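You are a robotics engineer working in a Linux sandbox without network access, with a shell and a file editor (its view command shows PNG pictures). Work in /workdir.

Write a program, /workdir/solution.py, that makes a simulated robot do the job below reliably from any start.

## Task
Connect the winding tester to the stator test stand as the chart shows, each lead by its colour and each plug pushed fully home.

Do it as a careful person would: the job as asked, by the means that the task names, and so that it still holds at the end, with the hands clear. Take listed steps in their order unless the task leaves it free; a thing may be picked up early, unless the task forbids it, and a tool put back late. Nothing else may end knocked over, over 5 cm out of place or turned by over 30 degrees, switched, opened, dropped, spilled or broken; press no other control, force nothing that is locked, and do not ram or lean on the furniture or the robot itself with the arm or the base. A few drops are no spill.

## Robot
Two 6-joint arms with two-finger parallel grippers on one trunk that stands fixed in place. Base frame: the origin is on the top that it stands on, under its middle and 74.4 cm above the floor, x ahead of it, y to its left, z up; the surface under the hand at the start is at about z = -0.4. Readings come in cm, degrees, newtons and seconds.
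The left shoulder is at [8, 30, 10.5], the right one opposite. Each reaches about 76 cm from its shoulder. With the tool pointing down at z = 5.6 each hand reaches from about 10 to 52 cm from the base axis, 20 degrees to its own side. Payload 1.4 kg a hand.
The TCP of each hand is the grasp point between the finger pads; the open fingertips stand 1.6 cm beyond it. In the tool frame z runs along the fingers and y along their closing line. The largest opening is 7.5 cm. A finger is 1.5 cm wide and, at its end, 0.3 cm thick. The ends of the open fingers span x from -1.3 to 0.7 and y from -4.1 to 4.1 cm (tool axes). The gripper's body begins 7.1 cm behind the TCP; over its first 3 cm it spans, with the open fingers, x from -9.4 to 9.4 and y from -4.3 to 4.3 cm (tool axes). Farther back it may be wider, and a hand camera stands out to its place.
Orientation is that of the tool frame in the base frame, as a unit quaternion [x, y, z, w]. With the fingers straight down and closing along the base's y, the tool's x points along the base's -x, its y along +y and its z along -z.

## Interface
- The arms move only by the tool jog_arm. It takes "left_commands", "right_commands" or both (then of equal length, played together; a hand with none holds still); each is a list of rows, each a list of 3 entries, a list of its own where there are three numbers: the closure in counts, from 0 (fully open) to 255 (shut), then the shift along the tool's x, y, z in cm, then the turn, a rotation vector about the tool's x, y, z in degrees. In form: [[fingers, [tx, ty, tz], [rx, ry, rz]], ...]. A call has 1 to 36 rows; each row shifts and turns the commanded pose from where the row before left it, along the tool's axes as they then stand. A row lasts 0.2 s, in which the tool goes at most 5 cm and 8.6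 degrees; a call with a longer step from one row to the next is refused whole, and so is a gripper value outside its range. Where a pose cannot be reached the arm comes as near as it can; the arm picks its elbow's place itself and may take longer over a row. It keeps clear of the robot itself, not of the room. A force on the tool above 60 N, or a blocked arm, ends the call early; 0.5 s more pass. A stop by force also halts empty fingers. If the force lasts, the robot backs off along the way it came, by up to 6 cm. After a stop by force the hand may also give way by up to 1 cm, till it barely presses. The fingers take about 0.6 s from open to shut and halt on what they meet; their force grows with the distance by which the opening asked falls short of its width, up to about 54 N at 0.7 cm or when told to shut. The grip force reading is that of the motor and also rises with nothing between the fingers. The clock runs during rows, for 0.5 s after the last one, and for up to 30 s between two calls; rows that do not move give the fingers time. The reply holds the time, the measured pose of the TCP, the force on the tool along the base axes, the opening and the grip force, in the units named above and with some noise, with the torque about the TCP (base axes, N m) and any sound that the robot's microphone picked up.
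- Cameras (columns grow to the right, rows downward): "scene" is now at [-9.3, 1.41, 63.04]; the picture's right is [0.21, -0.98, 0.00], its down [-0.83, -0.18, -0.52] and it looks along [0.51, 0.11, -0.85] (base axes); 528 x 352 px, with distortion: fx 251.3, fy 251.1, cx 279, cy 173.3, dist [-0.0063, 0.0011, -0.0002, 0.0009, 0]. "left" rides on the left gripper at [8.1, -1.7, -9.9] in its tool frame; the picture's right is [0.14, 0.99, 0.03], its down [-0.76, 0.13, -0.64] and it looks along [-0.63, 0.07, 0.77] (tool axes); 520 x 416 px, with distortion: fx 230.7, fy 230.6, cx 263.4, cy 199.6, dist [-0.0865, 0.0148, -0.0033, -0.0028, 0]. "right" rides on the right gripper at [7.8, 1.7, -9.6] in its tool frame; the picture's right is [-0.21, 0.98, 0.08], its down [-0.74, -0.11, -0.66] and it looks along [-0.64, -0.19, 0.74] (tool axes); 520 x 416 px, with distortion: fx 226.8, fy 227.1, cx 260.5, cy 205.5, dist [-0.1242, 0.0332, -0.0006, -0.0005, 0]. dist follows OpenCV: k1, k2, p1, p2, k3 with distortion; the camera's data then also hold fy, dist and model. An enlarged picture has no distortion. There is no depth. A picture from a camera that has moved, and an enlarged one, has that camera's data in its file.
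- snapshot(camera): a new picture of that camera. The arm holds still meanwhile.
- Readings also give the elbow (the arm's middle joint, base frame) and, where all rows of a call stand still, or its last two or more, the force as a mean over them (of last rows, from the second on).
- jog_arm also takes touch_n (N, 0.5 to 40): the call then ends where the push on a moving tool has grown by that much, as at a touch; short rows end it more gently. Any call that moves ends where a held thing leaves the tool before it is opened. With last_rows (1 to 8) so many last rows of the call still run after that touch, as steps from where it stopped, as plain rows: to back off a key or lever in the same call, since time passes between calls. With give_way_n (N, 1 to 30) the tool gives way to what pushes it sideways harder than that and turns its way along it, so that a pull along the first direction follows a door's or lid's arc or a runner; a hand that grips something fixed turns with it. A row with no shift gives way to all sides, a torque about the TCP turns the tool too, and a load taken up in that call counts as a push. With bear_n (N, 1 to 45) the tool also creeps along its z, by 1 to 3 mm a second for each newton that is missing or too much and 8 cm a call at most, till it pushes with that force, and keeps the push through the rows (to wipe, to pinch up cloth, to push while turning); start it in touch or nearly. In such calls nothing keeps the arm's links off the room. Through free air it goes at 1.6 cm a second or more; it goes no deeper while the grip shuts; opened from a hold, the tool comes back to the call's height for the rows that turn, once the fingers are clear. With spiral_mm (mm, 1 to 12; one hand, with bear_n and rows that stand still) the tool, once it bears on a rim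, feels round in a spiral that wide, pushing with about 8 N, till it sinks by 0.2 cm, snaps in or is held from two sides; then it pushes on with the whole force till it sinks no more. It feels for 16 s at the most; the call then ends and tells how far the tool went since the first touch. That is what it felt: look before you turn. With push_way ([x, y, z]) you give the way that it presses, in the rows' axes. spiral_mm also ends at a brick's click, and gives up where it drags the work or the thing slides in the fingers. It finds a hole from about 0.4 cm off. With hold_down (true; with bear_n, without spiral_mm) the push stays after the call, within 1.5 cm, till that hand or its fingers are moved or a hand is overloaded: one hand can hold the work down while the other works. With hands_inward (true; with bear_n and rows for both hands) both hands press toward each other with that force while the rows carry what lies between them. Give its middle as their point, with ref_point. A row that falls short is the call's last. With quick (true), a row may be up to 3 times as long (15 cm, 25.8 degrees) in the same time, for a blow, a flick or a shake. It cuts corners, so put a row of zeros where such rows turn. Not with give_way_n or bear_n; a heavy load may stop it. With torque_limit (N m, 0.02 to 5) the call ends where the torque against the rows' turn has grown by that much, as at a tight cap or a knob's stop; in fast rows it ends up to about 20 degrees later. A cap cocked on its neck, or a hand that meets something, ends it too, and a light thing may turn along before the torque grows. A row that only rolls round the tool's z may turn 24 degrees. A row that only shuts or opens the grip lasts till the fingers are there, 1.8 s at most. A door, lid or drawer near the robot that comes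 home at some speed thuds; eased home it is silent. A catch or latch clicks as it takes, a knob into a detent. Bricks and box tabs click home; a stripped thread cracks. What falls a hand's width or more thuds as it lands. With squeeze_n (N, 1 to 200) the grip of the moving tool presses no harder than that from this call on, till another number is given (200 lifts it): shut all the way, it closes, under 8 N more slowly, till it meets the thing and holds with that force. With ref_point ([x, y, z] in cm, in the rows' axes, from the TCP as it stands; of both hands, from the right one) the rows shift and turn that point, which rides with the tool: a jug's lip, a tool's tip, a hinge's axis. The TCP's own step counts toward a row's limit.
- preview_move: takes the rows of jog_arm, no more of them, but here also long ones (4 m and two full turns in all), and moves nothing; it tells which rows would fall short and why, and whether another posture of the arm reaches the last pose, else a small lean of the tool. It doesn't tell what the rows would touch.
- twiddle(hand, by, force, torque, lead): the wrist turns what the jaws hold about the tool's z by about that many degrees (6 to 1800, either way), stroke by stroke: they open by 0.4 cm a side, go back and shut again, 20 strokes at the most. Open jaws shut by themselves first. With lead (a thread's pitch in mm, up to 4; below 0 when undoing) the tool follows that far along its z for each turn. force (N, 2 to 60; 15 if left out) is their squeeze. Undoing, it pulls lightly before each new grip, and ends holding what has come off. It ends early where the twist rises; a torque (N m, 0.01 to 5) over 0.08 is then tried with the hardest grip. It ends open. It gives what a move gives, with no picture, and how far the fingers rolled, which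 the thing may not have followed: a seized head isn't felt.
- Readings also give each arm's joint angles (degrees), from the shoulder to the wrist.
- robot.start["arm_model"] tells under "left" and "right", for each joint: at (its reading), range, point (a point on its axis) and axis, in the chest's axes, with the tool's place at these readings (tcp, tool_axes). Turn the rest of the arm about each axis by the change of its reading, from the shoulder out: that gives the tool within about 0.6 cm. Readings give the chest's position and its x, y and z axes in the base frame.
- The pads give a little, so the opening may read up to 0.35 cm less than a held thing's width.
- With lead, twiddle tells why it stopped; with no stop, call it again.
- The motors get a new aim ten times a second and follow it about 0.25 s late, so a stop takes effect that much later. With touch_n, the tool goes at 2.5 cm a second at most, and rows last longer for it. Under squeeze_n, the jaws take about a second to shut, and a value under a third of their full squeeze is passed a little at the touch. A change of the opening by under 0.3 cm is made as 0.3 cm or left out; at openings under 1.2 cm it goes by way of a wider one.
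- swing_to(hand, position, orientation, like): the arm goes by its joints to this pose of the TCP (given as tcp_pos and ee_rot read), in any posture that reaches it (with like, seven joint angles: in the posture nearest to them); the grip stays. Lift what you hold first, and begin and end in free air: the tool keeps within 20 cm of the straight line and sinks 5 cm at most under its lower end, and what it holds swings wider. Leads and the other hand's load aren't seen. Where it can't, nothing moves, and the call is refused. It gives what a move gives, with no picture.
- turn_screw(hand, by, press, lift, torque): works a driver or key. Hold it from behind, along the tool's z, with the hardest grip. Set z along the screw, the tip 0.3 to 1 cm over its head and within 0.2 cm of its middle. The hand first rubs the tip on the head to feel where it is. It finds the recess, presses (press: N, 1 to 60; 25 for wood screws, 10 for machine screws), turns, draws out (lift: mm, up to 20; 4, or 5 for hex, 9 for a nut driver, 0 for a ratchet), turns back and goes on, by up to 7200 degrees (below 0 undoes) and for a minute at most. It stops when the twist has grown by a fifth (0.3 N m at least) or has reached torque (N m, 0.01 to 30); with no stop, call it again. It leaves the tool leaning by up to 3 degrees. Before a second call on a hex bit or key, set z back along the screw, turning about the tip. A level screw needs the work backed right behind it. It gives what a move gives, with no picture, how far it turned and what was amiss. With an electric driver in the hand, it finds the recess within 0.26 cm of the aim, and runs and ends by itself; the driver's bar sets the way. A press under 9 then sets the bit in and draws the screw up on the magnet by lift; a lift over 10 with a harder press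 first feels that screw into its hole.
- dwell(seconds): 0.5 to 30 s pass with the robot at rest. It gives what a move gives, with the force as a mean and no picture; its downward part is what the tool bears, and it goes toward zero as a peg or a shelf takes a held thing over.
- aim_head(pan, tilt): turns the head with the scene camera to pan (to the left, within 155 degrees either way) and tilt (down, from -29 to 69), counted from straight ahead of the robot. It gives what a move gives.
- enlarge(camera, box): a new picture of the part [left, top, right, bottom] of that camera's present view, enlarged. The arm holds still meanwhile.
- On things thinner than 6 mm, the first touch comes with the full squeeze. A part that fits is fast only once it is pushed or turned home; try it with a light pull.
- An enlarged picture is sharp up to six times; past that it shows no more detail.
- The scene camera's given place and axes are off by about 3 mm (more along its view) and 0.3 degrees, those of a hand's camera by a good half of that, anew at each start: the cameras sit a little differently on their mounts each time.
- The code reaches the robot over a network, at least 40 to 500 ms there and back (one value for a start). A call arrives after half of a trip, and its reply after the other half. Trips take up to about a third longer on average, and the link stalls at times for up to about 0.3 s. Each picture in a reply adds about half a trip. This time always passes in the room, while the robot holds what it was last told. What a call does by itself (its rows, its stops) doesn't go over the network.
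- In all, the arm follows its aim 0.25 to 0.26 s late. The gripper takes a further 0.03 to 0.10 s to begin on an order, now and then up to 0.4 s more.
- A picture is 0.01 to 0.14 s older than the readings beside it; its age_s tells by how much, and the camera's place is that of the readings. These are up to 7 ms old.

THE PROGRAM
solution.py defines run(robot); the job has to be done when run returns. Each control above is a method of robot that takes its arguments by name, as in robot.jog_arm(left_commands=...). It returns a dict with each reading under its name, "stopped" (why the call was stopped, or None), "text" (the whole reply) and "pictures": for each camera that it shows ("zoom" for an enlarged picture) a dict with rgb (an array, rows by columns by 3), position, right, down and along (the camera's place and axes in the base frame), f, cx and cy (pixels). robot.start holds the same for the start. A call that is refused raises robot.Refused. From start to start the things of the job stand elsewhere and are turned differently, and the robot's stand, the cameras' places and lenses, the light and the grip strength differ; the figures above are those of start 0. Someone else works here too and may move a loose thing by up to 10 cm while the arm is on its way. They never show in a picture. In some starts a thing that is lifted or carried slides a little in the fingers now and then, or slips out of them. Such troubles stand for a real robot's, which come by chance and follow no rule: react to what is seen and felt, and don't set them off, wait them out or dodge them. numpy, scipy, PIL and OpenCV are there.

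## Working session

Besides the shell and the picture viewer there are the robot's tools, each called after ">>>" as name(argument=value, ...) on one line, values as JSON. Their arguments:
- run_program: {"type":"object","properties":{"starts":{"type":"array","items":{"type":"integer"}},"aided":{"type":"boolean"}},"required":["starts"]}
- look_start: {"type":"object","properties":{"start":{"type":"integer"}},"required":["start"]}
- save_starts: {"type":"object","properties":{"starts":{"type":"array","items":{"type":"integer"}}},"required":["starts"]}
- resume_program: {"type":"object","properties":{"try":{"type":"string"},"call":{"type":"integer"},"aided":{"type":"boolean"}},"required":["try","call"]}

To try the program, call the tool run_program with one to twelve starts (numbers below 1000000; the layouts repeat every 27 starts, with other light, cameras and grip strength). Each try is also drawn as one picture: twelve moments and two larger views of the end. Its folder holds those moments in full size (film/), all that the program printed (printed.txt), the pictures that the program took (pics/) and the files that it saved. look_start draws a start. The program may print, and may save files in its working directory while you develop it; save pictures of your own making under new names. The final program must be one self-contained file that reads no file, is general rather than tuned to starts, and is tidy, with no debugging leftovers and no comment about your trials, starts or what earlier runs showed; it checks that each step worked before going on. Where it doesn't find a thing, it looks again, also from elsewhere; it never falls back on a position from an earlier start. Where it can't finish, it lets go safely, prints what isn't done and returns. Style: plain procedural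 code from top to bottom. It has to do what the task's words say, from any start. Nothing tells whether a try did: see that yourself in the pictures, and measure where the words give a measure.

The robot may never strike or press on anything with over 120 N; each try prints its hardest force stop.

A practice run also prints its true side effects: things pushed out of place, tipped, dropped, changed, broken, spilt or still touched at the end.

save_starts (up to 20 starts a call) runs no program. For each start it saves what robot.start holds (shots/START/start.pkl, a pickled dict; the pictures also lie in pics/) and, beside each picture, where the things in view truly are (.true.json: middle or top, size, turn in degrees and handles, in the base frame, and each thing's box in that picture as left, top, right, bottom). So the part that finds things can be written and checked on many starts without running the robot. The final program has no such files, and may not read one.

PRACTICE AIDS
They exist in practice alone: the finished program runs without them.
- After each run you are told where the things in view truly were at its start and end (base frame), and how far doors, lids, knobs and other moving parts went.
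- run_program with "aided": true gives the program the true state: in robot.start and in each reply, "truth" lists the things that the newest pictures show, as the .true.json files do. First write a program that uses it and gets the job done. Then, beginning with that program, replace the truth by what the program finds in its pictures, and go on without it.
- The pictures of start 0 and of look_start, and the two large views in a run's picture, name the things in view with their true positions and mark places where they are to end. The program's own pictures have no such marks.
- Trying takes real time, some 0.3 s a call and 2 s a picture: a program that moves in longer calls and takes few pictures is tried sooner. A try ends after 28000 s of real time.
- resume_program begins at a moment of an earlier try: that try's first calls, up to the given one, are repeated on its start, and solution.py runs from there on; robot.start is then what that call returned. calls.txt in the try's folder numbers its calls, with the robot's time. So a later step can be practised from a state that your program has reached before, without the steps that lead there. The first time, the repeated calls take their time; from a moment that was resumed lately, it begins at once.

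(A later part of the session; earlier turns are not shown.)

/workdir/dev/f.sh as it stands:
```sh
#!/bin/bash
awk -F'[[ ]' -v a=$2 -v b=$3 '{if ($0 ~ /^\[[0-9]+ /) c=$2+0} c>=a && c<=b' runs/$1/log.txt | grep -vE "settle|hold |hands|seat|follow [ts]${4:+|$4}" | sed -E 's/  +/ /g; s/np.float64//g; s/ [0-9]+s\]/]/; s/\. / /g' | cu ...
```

>>> run_program(starts=[73,76,77,80,81,82,83,84,85])

```text
start 73: the program ran to its end; ended at 1829 s after 1242 calls; force stops 1, the hardest at 60 N; side effects: none; picture: runs/048_start73/film.png
truly, at the start (base frame, cm): red test lead middle [29.7, -4.0, -0.5]; red plug middle [36.6, 19.6, -0.1], turned 0.0 degrees; red plug middle [23.6, -28.7, -0.1], turned 27.0 degrees; yellow test lead middle [19.4, -13.1, -0.5]; yellow plug middle [23.2, 10.5, -0.1], turned -163.0 degrees; blue test lead middle [42.2, 0.8, -0.4]; blue plug middle [52.3, 24.2, -0.1], turned 34.0 degrees; blue plug middle [32.1, -22.9, -0.1], turned -45.0 degrees; black test lead middle [26.6, -0.7, -0.5]; black plug middle [30.9, 25.1, -0.1], turned 153.0 degrees; black plug middle [22.3, -26.4, -0.1], turned -71.0 degrees; green test lead middle [36.3, -8.8, -0.5]; green plug middle [39.5, 13.6, -0.1], turned 151.0 degrees; green plug middle [30.1, -31.8, -0.1], turned -41.0 degrees; stator test stand middle [45.6, -28.4, 6.4], turned -101.0 degrees; phase separator middle [28.3, 51.4, 4.1], turned -98.0 degrees
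truly, at the end (base frame, cm): red test lead middle [33.3, -2.6, 1.3]; red plug middle [45.5, 12.5, 3.1], turned -86.0 degrees; red plug middle [38.7, -23.3, 3.1], turned 92.0 degrees; yellow test lead middle [31.5, -8.2, 1.2]; yellow plug middle [45.0, 8.2, 3.1], turned -73.0 degrees; yellow plug middle [38.0, -27.5, 3.1], turned 177.0 degrees; blue test lead middle [31.4, -11.9, 0.5]; blue plug middle [44.3, 4.0, 3.1], turned -92.0 degrees; blue plug middle [37.3, -31.7, 3.1], turned -110.0 degrees; black test lead middle [30.5, -16.5, 1.1]; black plug middle [43.9, -0.2, 3.1], turned -89.0 degrees; black plug middle [36.7, -36.0, 3.1], turned -128.0 degrees; green test lead middle [31.1, -10.7, 0.5]; green plug middle [43.4, -4.5, 3.1], turned 75.0 degrees; green plug middle [39.2, -19.1, 3.1], turned 85.0 degrees; phase separator middle [28.3, 51.4, 4.1], turned -98.0 degrees

start 76: the program ran to its end; ended at 1756 s after 1137 calls; force stops 0; side effects: none; picture: runs/048_start76/film.png
truly, at the start (base frame, cm): red test lead middle [39.5, 1.3, -0.3]; red plug middle [49.0, 25.6, -0.1], turned 150.0 degrees; red plug middle [32.6, -23.5, -0.1], turned -97.0 degrees; yellow test lead middle [21.4, 6.7, -0.5]; yellow plug middle [25.2, 30.3, -0.1], turned -35.0 degrees; yellow plug middle [14.8, -16.0, -0.1], turned -91.0 degrees; blue test lead middle [36.7, -14.8, -0.5]; blue plug middle [44.6, 9.5, -0.1], turned -120.0 degrees; blue plug middle [30.7, -40.2, -0.1], turned -21.0 degrees; black test lead middle [30.9, -5.2, -0.5]; black plug middle [31.0, 19.7, -0.1], turned -130.0 degrees; black plug middle [20.2, -27.4, -0.1], turned -95.0 degrees; green test lead middle [32.1, -10.4, -0.3]; green plug middle [36.4, 13.8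, -0.1], turned -108.0 degrees; green plug middle [22.8, -31.9, -0.1], turned -129.0 degrees; stator test stand middle [45.6, -25.8, 6.1], turned -113.0 degrees
truly, at the end (base frame, cm): red test lead middle [37.5, 1.9, 0.7]; red plug middle [50.6, 17.4, 3.0], turned -101.0 degrees; red plug middle [40.9, -19.3, 3.0], turned 92.0 degrees; yellow test lead middle [35.3, -1.8, 1.6]; yellow plug middle [49.5, 13.5, 3.0], turned -95.0 degrees; yellow plug middle [39.3, -23.2, 3.0], turned -118.0 degrees; blue test lead middle [34.6, -6.1, 0.8]; blue plug middle [48.2, 9.5, 3.0], turned -100.0 degrees; blue plug middle [37.7, -26.9, 3.0], turned -146.0 degrees; black test lead middle [32.7, -9.6, 0.8]; black plug middle [46.9, 5.6, 3.0], turned -92.0 degrees; black plug middle [36.0, -30.7, 3.0], turned 93.0 degrees; green test lead middle [32.1, -2.5, 0.9]; green plug middle [45.7, 1.7, 3.0], turned -84.0 degrees; green plug middle [42.6, -15.6, 3.0], turned 72.0 degrees; phase separator middle [29.7, 50.9, 3.9], turned -105.0 degrees

start 77: the program ran to its end; ended at 1307 s after 904 calls; force stops 0; side effects: none; picture: runs/048_start77/film.png
truly, at the start (base frame, cm): red test lead middle [30.5, 0.5, -0.6]; red plug middle [27.6, 26.3, -0.3], turned -176.0 degrees; red plug middle [33.6, -25.3, -0.3], turned 11.0 degrees; yellow test lead middle [27.6, -16.5, -0.6]; yellow plug middle [18.3, 7.7, -0.3], turned 165.0 degrees; yellow plug middle [36.9, -40.8, -0.3], turned -136.0 degrees; blue test lead middle [38.5, 3.0, -0.5]; blue plug middle [38.6, 28.9, -0.3], turned 150.0 degrees; blue plug middle [35.5, -22.8, -0.3], turned -59.0 degrees; black test lead middle [25.3, -2.9, -0.6]; black plug middle [23.4, 22.1, -0.3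], turned -150.0 degrees; black plug middle [26.3, -27.0, -0.3], turned -147.0 degrees; green test lead middle [37.2, -11.4, -0.5]; green plug middle [31.7, 12.9, -0.3], turned 12.0 degrees; green plug middle [41.7, -35.3, -0.3], turned -129.0 degrees; stator test stand middle [53.2, -15.6, 5.9], turned -95.0 degrees
truly, at the end (base frame, cm): red test lead middle [34.2, 4.5, 0.6]; red plug middle [43.8, 21.2, 2.8], turned -93.0 degrees; red plug middle [46.2, -10.9, 2.8], turned 89.0 degrees; yellow test lead middle [33.6, 1.5, 1.2]; yellow plug middle [43.0, 17.2, 2.8], turned -89.0 degrees; yellow plug middle [46.0, -15.0, 2.8], turned 95.0 degrees; blue test lead middle [33.8, -1.6, 0.7]; blue plug middle [42.3, 13.2, 2.8], turned -92.0 degrees; blue plug middle [45.6, -19.1, 2.8], turned 125.0 degrees; black test lead middle [33.3, -4.9, 1.2]; black plug middle [41.5, 9.1, 2.8], turned -94.0 degrees; black plug middle [45.3, -23.2, 2.9], turned 56.0 degrees; green test lead middle [32.0, 3.2, 0.7]; green plug middle [40.8, 5.1, 2.8], turned -37.0 degrees; green plug middle [46.6, -6.8, 2.8], turned 88.0 degrees; phase separator middle [22.6, 47.5, 3.6], turned -83.0 degrees

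start 80: the program ran to its end; ended at 1372 s after 814 calls; force stops 0; side effects: none; picture: runs/048_start80/film.png
truly, at the start (base frame, cm): red test lead middle [25.5, 9.5, 0.2]; red plug middle [27.4, 34.6, 0.6], turned -154.0 degrees; red plug middle [27.1, -14.6, 0.6], turned 64.0 degrees; yellow test lead middle [16.8, 4.1, 0.2]; yellow plug middle [19.2, 23.7, 0.6], turned 40.0 degrees; yellow plug middle [13.3, -17.8, 0.6], turned -152.0 degrees; blue test lead middle [37.0, -6.0, 0.3]; blue plug middle [39.6, 19.9, 0.6], turned -7.0 degrees; blue plug middle [34.2, -31.9, 0.6], turned -39.0 degrees; black test lead middle [20.9, -0.9, 0.3]; black plug middle [32.2, 18.7, 0.6], turned -164.0 degrees; black plug middle [22.2, -26.3, 0.6], turned 82.0 degrees; green test lead middle [38.0, 1.4, 0.2]; green plug middle [42.5, 26.9, 0.6], turned -137.0 degrees; green plug middle [32.6, -23.9, 0.6], turned -73.0 degrees; stator test stand middle [45.8, -16.7, 7.0], turned -105.0 degrees
truly, at the end (base frame, cm): red test lead middle [30.8, 6.8, 1.3]; red plug middle [44.2, 19.9, 3.8], turned -85.0 degrees; red plug middle [39.7, -10.6, 3.8], turned 89.0 degrees; yellow test lead middle [29.5, 2.3, 1.8]; yellow plug middle [44.1, 15.6, 3.8], turned -75.0 degrees; yellow plug middle [38.5, -14.7, 3.8], turned 76.0 degrees; blue test lead middle [34.5, -2.7, 2.0]; blue plug middle [44.0, 11.4, 3.8], turned -20.0 degrees; blue plug middle [37.5, -18.8, 3.8], turned 77.0 degrees; black test lead middle [28.6, -5.8, 1.7]; black plug middle [44.0, 7.2, 3.8], turned -94.0 degrees; black plug middle [36.3, -22.9, 3.8], turned 93.0 degrees; green test lead middle [32.7, 2.3, 2.1]; green plug middle [43.9, 2.9, 3.8], turned -87.0 degrees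; green plug middle [40.8, -6.5, 3.8], turned 81.0 degrees; phase separator middle [26.2, 56.1, 4.6], turned -96.0 degrees

start 81: the program ran to its end; ended at 1559 s after 848 calls; force stops 0; side effects: none; picture: runs/048_start81/film.png
truly, at the start (base frame, cm): red test lead middle [29.7, -1.4, -0.1]; red plug middle [34.5, 23.6, 0.3], turned -147.0 degrees; red plug middle [26.2, -25.5, 0.3], turned -161.0 degrees; yellow test lead middle [20.7, 9.6, -0.1]; yellow plug middle [22.7, 35.0, 0.3], turned -176.0 degrees; yellow plug middle [21.7, -16.2, 0.3], turned -83.0 degrees; blue test lead middle [39.2, 8.8, -0.1]; blue plug middle [42.8, 34.0, 0.3], turned -37.0 degrees; blue plug middle [36.8, -16.9, 0.3], turned -54.0 degrees; black test lead middle [24.3, 1.8, -0.1]; black plug middle [28.9, 25.6, 0.3], turned -78.0 degrees; black plug middle [13.9, -19.6, 0.3], turned 177.0 degrees; green test lead middle [34.0, -5.9, 0.0]; green plug middle [42.6, 18.7, 0.3], turned -149.0 degrees; green plug middle [28.9, -30.7, 0.3], turned -24.0 degrees; stator test stand middle [46.5, -19.6, 6.7], turned -96.0 degrees
truly, at the end (base frame, cm): red test lead middle [34.5, 5.3, 1.1]; red plug middle [47.6, 21.7, 3.5], turned -102.0 degrees; red plug middle [39.3, -14.5, 3.5], turned 148.0 degrees; yellow test lead middle [34.1, 0.3, 2.5]; yellow plug middle [46.4, 17.7, 3.5], turned -101.0 degrees; yellow plug middle [38.9, -18.8, 3.5], turned 59.0 degrees; blue test lead middle [34.7, -2.6, 1.1]; blue plug middle [45.0, 13.6, 3.5], turned -105.0 degrees; blue plug middle [38.4, -23.0, 3.5], turned -96.0 degrees; black test lead middle [32.5, -6.9, 2.0]; black plug middle [43.7, 9.5, 3.5], turned -102.0 degrees; black plug middle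 [38.0, -27.3, 3.5], turned 121.0 degrees; green test lead middle [28.3, -1.5, 1.0]; green plug middle [42.5, 5.4, 3.5], turned -104.0 degrees; green plug middle [39.8, -10.3, 3.5], turned -96.0 degrees; phase separator middle [29.0, 53.9, 4.6], turned -98.0 degrees

start 82: the program ran to its end; ended at 2689 s after 1549 calls; force stops 0; side effects: none; picture: runs/048_start82/film.png
truly, at the start (base frame, cm): red test lead middle [35.8, 7.6, -0.4]; red plug middle [36.6, 33.5, -0.2], turned -17.0 degrees; red plug middle [35.7, -17.9, -0.1], turned -75.0 degrees; yellow test lead middle [25.3, -1.2, -0.6]; yellow plug middle [15.5, 22.4, -0.2], turned -83.0 degrees; yellow plug middle [28.1, -26.3, -0.2], turned -44.0 degrees; blue test lead middle [41.2, -7.3, -0.6]; blue plug middle [36.1, 18.2, -0.2], turned 31.0 degrees; blue plug middle [46.4, -32.9, -0.2], turned 4.0 degrees; black test lead middle [30.3, 6.0, -0.6]; black plug middle [21.2, 30.1, -0.2], turned -161.0 degrees; black plug middle [32.8, -19.1, -0.2], turned 90.0 degrees; green test lead middle [47.8, 3.7, -0.6]; green plug middle [50.2, 29.6, -0.2], turned 83.0 degrees; green plug middle [45.6, -22.3, -0.2], turned 58.0 degrees; winding tester middle [48.3, 10.4, 4.8], turned -83.0 degrees
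truly, at the end (base frame, cm): red test lead middle [35.3, 3.0, 0.5]; red plug middle [44.5, 19.0, 3.3], turned -108.0 degrees; red plug middle [47.4, -11.6, 2.9], turned -174.0 degrees; yellow test lead middle [35.7, -1.1, 1.6]; yellow plug middle [43.5, 14.9, 3.3], turned 157.0 degrees; yellow plug middle [48.0, -15.8, 2.9], turned 128.0 degrees; blue test lead middle [36.1, -5.3, 1.5]; blue plug middle [42.6, 10.9, 3.3], turned -118.0 degrees; blue plug middle [48.7, -19.9, 2.9], turned 135.0 degrees; black test lead middle [36.6, -7.7, 2.0]; black plug middle [41.6, 6.8, 3.3], turned -130.0 degrees; black plug middle [49.4, -24.0, 2.9], turned -81.0 degrees; green test lead middle [37.6, -0.2, 0.7]; green plug middle [40.7, 2.7, 3.3], turned -145.0 degrees; green plug middle [46.5, -7.5, 3.0], turned -81.0 degrees; phase separator middle [21.1, 50.3, 4.1], turned -81.0 degrees

start 83: the program ran to its end; ended at 1458 s after 953 calls; force stops 0; side effects: none; picture: runs/048_start83/film.png
truly, at the start (base frame, cm): red test lead middle [31.5, 12.5, 0.3]; red plug middle [29.0, 37.0, 0.6], turned -92.0 degrees; red plug middle [27.7, -11.9, 0.5], turned -6.0 degrees; yellow test lead middle [23.1, -2.8, 0.1]; yellow plug middle [20.8, 22.6, 0.5], turned -45.0 degrees; yellow plug middle [19.7, -28.6, 0.5], turned 144.0 degrees; blue test lead middle [40.2, -7.4, 0.1]; blue plug middle [45.5, 17.0, 0.5], turned -72.0 degrees; blue plug middle [34.9, -32.8, 0.5], turned 42.0 degrees; black test lead middle [24.8, 13.8, 0.2]; black plug middle [37.0, 36.8, 0.5], turned -159.0 degrees; black plug middle [12.6, -9.2, 0.5], turned -12.0 degrees; green test lead middle [38.2, -1.0, 0.2]; green plug middle [39.0, 23.4, 0.5], turned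 -36.0 degrees; green plug middle [27.2, -20.6, 0.5], turned 7.0 degrees; stator test stand middle [47.5, -15.2, 6.7], turned -97.0 degrees
truly, at the end (base frame, cm): red test lead middle [35.9, 7.2, 1.2]; red plug middle [49.9, 23.8, 3.5], turned -93.0 degrees; red plug middle [40.6, -10.2, 3.6], turned 98.0 degrees; yellow test lead middle [35.2, 3.5, 2.0]; yellow plug middle [48.9, 19.8, 3.6], turned -95.0 degrees; yellow plug middle [40.0, -14.3, 3.6], turned 50.0 degrees; blue test lead middle [34.2, 0.8, 1.3]; blue plug middle [48.1, 15.7, 3.6], turned 64.0 degrees; blue plug middle [39.6, -18.4, 3.5], turned 89.0 degrees; black test lead middle [35.3, -1.6, 2.3]; black plug middle [47.1, 11.7, 3.6], turned 111.0 degrees; black plug middle [39.0, -22.5, 3.6], turned -104.0 degrees; green test lead middle [30.4, 1.7, 1.1]; green plug middle [46.3, 7.6, 3.5], turned -82.0 degrees; green plug middle [41.2, -6.1, 3.5], turned 101.0 degrees; phase separator middle [32.4, 59.9, 4.3], turned -105.0 degrees

start 84: the program ran to its end; ended at 2331 s after 1342 calls; force stops 0; side effects: none; picture: runs/048_start84/film.png
truly, at the start (base frame, cm): red test lead middle [22.6, -11.3, 0.2]; red plug middle [30.2, 13.0, 0.6], turned -170.0 degrees; red plug middle [27.5, -34.1, 0.6], turned 177.0 degrees; yellow test lead middle [16.5, -14.6, 0.4]; yellow plug middle [11.5, 10.0, 0.6], turned 29.0 degrees; blue test lead middle [43.9, -17.9, 0.2]; blue plug middle [40.7, 8.1, 0.6], turned 159.0 degrees; blue plug middle [47.2, -43.9, 0.6], turned 90.0 degrees; black test lead middle [18.9, -3.0, 0.2]; black plug middle [20.1, 23.0, 0.6], turned 139.0 degrees; black plug middle [18.2, -28.4, 0.6], turned -164.0 degrees; green test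 lead middle [35.3, -5.0, 0.2]; green plug middle [39.3, 19.5, 0.6], turned 53.0 degrees; green plug middle [32.7, -30.3, 0.6], turned -27.0 degrees; stator test stand middle [48.0, -24.2, 7.3], turned -89.0 degrees; phase separator middle [27.6, 44.3, 4.5], turned -91.0 degrees
truly, at the end (base frame, cm): red test lead middle [31.3, -4.0, 1.5]; red plug middle [42.3, 11.9, 3.8], turned 74.0 degrees; red plug middle [43.4, -19.3, 3.8], turned 87.0 degrees; yellow test lead middle [30.9, -7.9, 1.7]; yellow plug middle [42.4, 7.6, 3.8], turned -83.0 degrees; yellow plug middle [43.1, -23.6, 3.8], turned -94.0 degrees; blue test lead middle [31.0, -12.5, 2.1]; blue plug middle [42.4, 3.3, 3.8], turned -89.0 degrees; blue plug middle [42.8, -27.9, 3.8], turned -94.0 degrees; black test lead middle [30.8, -16.1, 2.0]; black plug middle [42.5, -1.1, 3.8], turned -83.0 degrees; black plug middle [42.5, -32.2, 3.8], turned 109.0 degrees; green test lead middle [34.8, -7.8, 2.2]; green plug middle [42.5, -5.4, 3.8], turned -87.0 degrees; green plug middle [43.6, -15.0, 3.8], turned -94.0 degrees; phase separator middle [21.8, 44.4, 4.5], turned -91.0 degrees

start 85: the program ran to its end; ended at 2015 s after 1092 calls; force stops 0; side effects: none; picture: runs/048_start85/film.png
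truly, at the start (base frame, cm): red test lead middle [29.4, -3.9, -0.1]; red plug middle [29.1, 21.0, 0.3], turned -142.0 degrees; red plug middle [33.3, -28.2, 0.3], turned -13.0 degrees; yellow test lead middle [27.1, -16.7, -0.1]; yellow plug middle [23.5, 9.2, 0.3], turned 113.0 degrees; yellow plug middle [30.7, -42.7, 0.3], turned 109.0 degrees; blue test lead middle [41.4, 1.8, -0.1]; blue plug middle [39.3, 27.5, 0.3], turned 47.0 degrees; blue plug middle [44.5, -24.1, 0.3], turned -8.0 degrees; black test lead middle [17.7, -1.1, -0.1]; black plug middle [17.3, 23.4, 0.3], turned 42.0 degrees; black plug middle [27.5, -24.8, 0.3], turned -4.0 degrees; green test lead middle [38.2, 1.8, 0.0]; green plug middle [42.7, 27.4, 0.3], turned 23.0 degrees; green plug middle [36.2, -24.3, 0.3], turned -145.0 degrees; stator test stand middle [53.1, -20.4, 6.9], turned -86.0 degrees
truly, at the end (base frame, cm): red test lead middle [31.6, -3.3, 1.1]; red plug middle [39.3, 15.6, 3.6], turned -70.0 degrees; red plug middle [44.8, -16.5, 3.6], turned 111.0 degrees; yellow test lead middle [31.3, -6.5, 1.6]; yellow plug middle [40.2, 11.3, 3.6], turned -70.0 degrees; yellow plug middle [45.3, -20.9, 3.6], turned 107.0 degrees; blue test lead middle [32.5, -9.2, 1.5]; blue plug middle [41.3, 7.1, 3.6], turned -69.0 degrees; blue plug middle [45.5, -25.3, 3.6], turned 109.0 degrees; black test lead middle [32.7, -14.9, 1.6]; black plug middle [42.3, 2.8, 3.6], turned -75.0 degrees; black plug middle [45.8, -29.7, 3.6], turned 114.0 degrees; green test lead middle [31.3, -7.8, 0.7]; green plug middle [43.2, -1.5, 3.6], turned 97.0 degrees; green plug middle [44.6, -12.2, 3.6], turned -91.0 degrees; phase separator middle [24.0, 47.8, 4.6], turned -86.0 degrees
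```

```bash
cd /workdir; python3 dev/sum.py 048 | sed -E 's/<([0-9]+):laid>/L/g; s/<[0-9]+:rolled[^>]*>/R/g'
```

```text
## 73 [10/10 t:0.1,-0.0,-0 s:-0.2,-0.6,2] | 64 gre>t rrdi s5x4 | 118 gre>s rrfw SETB | 160 gre>s rrfw SETB | 202 gre>s rrfw SETB | 240 TUG green right 35. -10. 1. 29 4 <245:tugged 1.41> | 258 gre>s rrfw SETB | 296 gre>s rrfw L | 331 gre>s rrfw L | 369 gre>s rrdi s5x2 | 422 blu>s rrfw <433:wide 0.17> <439:slip -5.10> <447:SNAG [-2 -3 -0 7 2 -4.]> <453:  limit at 60 N (the readings are fr> SETB | 471 blu>s rrfw <483:slip 5.00> s5x5 f9 | 613 blu>t llfw TF0.44@624 SETB | 638 blu>t llfw TF0.00@650 SETB | 663 TUG blue left 41. 2. 1. 11 4 <668:tugged 0.00> <680:no way blue 1> | 681 TUG blue left 39. -1. 1. 15 4 <686:tugged 0.00> SETB <698:no way blue 1> | 699 TUG blue right 37. -6. 1. 18 4 <709:tugged 0.33> SETB | 722 blu>t lldi s5x4 | 783 red>t lldi s5x2 | 833 red>s rrfw TF0.00@845 SETB | 859 red>s rrfw s5x3 | 945 bla>t llfw s7x6 | 1021 bla>s rrfw s5x2 | 1092 yel>s rrfw s5x3 | 1159 yel>t llfw s5x5 END 1242 1823s
## 76 [10/10 t:2.6,5.1,-9 s:0.4,-0.2,-0] | 64 red>s llfw <122:slipped 7>  FALSE last@7(0.87) SETB(l2f1) | 134 AGAIN red stand short left <169:slid 9 0.30> <170:stuck 9> <177:P-0> s9x5 | 217 red>t llfw s7x6 | 292 blu>s rrfw SETB | 332 blu>s rrdi <358:no hold> <373:stuck 5>  FALSE last@5(1.05) SETB(l4f1) | 385 AGAIN blue stand short right <410:P0> s5x4 | 441 blu>t llfw <500:slid 5 1.10> <501:stuck 5> <506:p-0> s5x2 | 536 gre>t llfw <548: the held thing left the tool; the c> SETB | 567 gre>t llfw <579:slip 3.00> <614:p-0> s5x3 | 650 gre>s llfw <697:P-0> s5x5 | 741 bla>t llfw <789:p-0> s5x2 | 825 bla>s rrfw <873:P0> s5x2 | 911 yel>t lldi <942:p-0> s5x2 | 978 yel>s lrfw <992:NO SPOT> L SETB | 1008 yel>s rrfl L | 1047 yel>s rrfw <1091:P15> s5x3 END 1137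 1750s
## 77 [10/10 s:0.0,0.0,-0 t:0.0,0.0,0] | 64 gre>t llfl L | 105 gre>t llfw s7x5 | 182 gre>s llfw SETB | 223 gre>s lldi s5x6 f3 | 311 blu>t llfw s5x5 | 383 blu>s rrfw s5x5 | 462 yel>s rrdi s5x5 | 521 yel>t llfl L | 558 yel>t lldi s5x5 | 615 red>s lldi s11x10 | 681 red>t llfw s5x4 | 756 bla>t llfw s5x4 | 827 bla>s rrfw s5x5 END 904 1303s
## 80 [10/10 t:0.0,0.0,0 s:0.1,-0.0,0] | 64 gre>s llfw s5x2 | 131 gre>t rrfw s5x2 | 200 blu>t lldi s5x2 | 253 blu>s rrfw s5x2 | 319 bla>t lldi <325:sloped 0.80> s5x2 | 371 bla>s rrfw s5x3 | 448 red>t llfw s5x2 | 521 red>s llfw <533:slip -3.90> <596:stuck 17> <603:P-0> s15x7 | 658 yel>s rrfw <659:meet the robot's body; short by 1.2 > SETB | 674 yel>s rrfw s5x2 | 741 yel>t llfw s5x1 END 814 1361s
## 81 [10/10 t:0.0,0.0,-0 s:0.0,0.0,-0] | 64 gre>t llfw s5x4 | 140 gre>s lldi s5x3 | 199 blu>t lldi s5x3 | 258 blu>s rrfw s5x3 | 344 red>s lldi s7x7 | 405 red>t llfw s5x2 | 479 bla>t lldi s5x4 | 536 bla>s lrfw <550:NO SPOT> L SETB | 566 bla>s rrfl L | 603 bla>s rrdi s5x3 | 653 yel>t llfw s5x4 | 731 yel>s rrfl L | 769 yel>s rrfw s5x2 END 848 1545s
## 82 [10/10 s:-0.0,-0.0,-0 t:1.8,0.9,-20] | 55 FREE green left <71:braced True> <82: the held thing left the tool; the c> | 104 FREE green right <119:braced True> | 151 FREE green left <166:braced True> | 243 gre>t rrdi <277:NO PANEL {'cal> L SETB(l1f0) | 307 gre>t lldi R R L SETB(l3f1) | 378 gre>t rrdi R R s5x5 | 437 gre>s llfw <448:slip 2.80> <456:SNAG [ 1 -1 1 -5 -4 1.]> SETB | 474 TUG green right 37. -14. 1. 7 4 <485:tugged 0.35> | 498 gre>s llfw <517:SNAG [ 4 -3 1 -3 -7 4.]> SETB | 536 gre>s llfw <548:slip -3.50> <556:SNAG [ 3 -3 -0 -3 -6 1.]> SETB | 574 gre>s llfw <576:sloped 2.00> <586:slip 4.40> <594:SNAG [ 2 -3 1 -6 -5 -0.]> SETB | 611 TUG green right 34. -11. 1. 8 4 <622:tugged 0.34> | 637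 red>t lldi L SETB(l4f1) | 709 red>t lldi <746:slid 5 0.70> L SETB(l4f1) | 778 red>t llfw <822:p-15> s5x3 | 856 red>s rrfw s5x2 | 927 blu>s rrfw s5x2 | 999 blu>t llfw <1011:slip -3.70> <1052:p-0> s5x2 | 1092 yel>s rrfw s5x2 | 1162 yel>t llfw <1208:p-15> L SETB(l1f1) | 1252 yel>t lldi <1281:p-0> s5x2 | 1317 bla>t llfw <1364:p-0> s5x2 | 1396 bla>s rrfw <1406:slip 2.60> s5x2 | 1466 gre>s llfw R R s7x5 END 1549 2677s
## 83 [10/10 t:0.0,0.0,0 s:0.0,0.0,0] | 64 gre>t lldi s7x5 | 120 gre>s llfw s5x6 | 200 blu>s rrfw s5x6 | 280 blu>t llfw s5x4 | 355 red>t lldi s5x4 | 411 red>s llfw <423:slip 3.80> <436:SNAG [-1 -3 1 6 3 1.]> SETB | 459 red>s llfw <469:slip -5.50> SETB | 503 red>s lldi s5x5 | 560 bla>t lldi s5x4 | 619 bla>s rrfl L | 658 bla>s rrfw <668:slip 3.40> s5x5 | 731 yel>s lldi TF0.00@742 <744:the arm can't take that pose from th> SETB | 759 yel>t llfl L | 800 yel>t llfw s7x8 | 881 yel>s lldi s9x6 END 953 1452s
## 84 [10/10 t:0.0,0.0,-0 s:2.6,0.9,-5] | 55 FREE blue right | 119 FREE blue left | 225 gre>t rrdi s5x3 | 284 gre>s llfw <340:slid 5 0.80> <341:stuck 5> <348:P-0> s7x3 | 383 red>t llfw L SETB(l4f1) | 470 red>t lldi s7x5 | 524 red>s rrfw <536:slip 4.40> <569:no hold> <582:stuck 5>  FALSE last@5(1.18) SETB(l3f1) | 594 AGAIN red stand short left <615:P-15> s5x3 | 647 blu>s rrdi <670:not held> L SETB | 697 blu>s rrdi <720:not held> L SETB | 747 blu>s rrdi <778:P15> s5x4 | 818 blu>t llfw s9x6 | 897 yel>s rrfw <941:p30> s5x3 | 977 yel>t rlfw <991:NO SPOT> L SETB | 1007 yel>t llfl L | 1045 yel>t lldi s9x6 | 1104 bla>t rrdi s5x4 | 1158 bla>s rrfw <1195:not held> L <1204:SNAG [-0 1 4 -6 -0 -0.]> SETB | 1221 bla>s rrdi <1227:sloped 0.80> <1250:p0> <1272:slid 7 2.20> <1277:stuck 7>  FALSE last@7(1.48) SETB(l4f1) | 1293 AGAIN black stand short right <1313:joint 4 at its end (1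 is at the shou> <1318:hold missed> s5x1 <1321:slid 5 0.60> END 1342 2321s
## 85 [10/10 s:0.0,0.0,0 t:-0.2,0.2,-0] | 55 FREE green left <72:braced True> | 152 gre>t rrdi R R s7x9 f9 | 281 gre>s rlfw L | 322 gre>s llfw s11x11 | 406 blu>t llfw s5x5 <478:no way blue 1> | 479 TUG blue right 40. -12. 1. 14 4 <487:SNAG [ 3 -1 -0 2 -5 2.]> <489:tugged 0.36> SETB <501:no way blue 1> | 502 TUG blue right 38. -10. 1. 17 4 <513:tugged 0.36> SETB | 526 blu>s rrfw <537:wide 0.27> TF0.00@543 SETB | 556 TUG blue right 35. -11. 1. 10 4 <565:tugged 0.36> | 578 blu>s rrfw <590:slip 3.40> s5x5 | 657 red>s rrdi s5x5 | 716 red>t llfw s5x5 | 788 yel>s rrdi s5x4 | 844 yel>t llfl <855:slip -3.10> L | 885 yel>t llfw s9x13 | 971 bla>s rrdi s5x3 | 1024 bla>t rrdi s5x5 END 1092 2003s
```

```bash
cd /workdir && wc -l parts/*.py && ls runs | tail -12 && bash dev/f.sh 048_start73 440 460 drive | cut -c1-260
```

```text
   225 parts/10_head.py
   178 parts/20_panels.py
   206 parts/30_plugs.py
   375 parts/40_arms.py
   168 parts/50_looking.py
    85 parts/55_chart.py
   304 parts/60_handling.py
   390 parts/70_plugging.py
   166 parts/80_freeing.py
   219 parts/90_job.py
  2316 total
045_start80
046_start80
047_start76
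048_start73
048_start76
048_start77
048_start80
048_start81
048_start82
048_start83
048_start84
048_start85
[444] spot [ 30 -30 0.24] -75.00 1.52 1.00
[444] travel right 1.88 4 11.95 [ 29.75 -29.08 7.36]
[447] !! SNAG [-2 -3 -0 7 2 -4.]
[453] SAYS stopped in row 1 (right hand): the force on the tool passed its limit at 60 N (the readings are from after the stop); the commanded pose is now the measured on
[453] STOPPED right stopped in row 1 (right hand): the force on the tool passed its limit at 60 N (the readings are from after the stop); the commanded pose is now the me
[454] SETBACK blue
[456] gauge left [ 0.16 0.24 -0.29 -0.03 0.04 0.1 ] [0.13 0.55 1.05 1 0.46 0.5 ]
[456] travel right 1.89 0 15.15 [ 26 -42 25.]
[459] gauge right [-0.37 -0.3 0.46 -0.59 -0.39 -0.08] [0.21 0.35 0.89 0.96 0.39 0.25]
```

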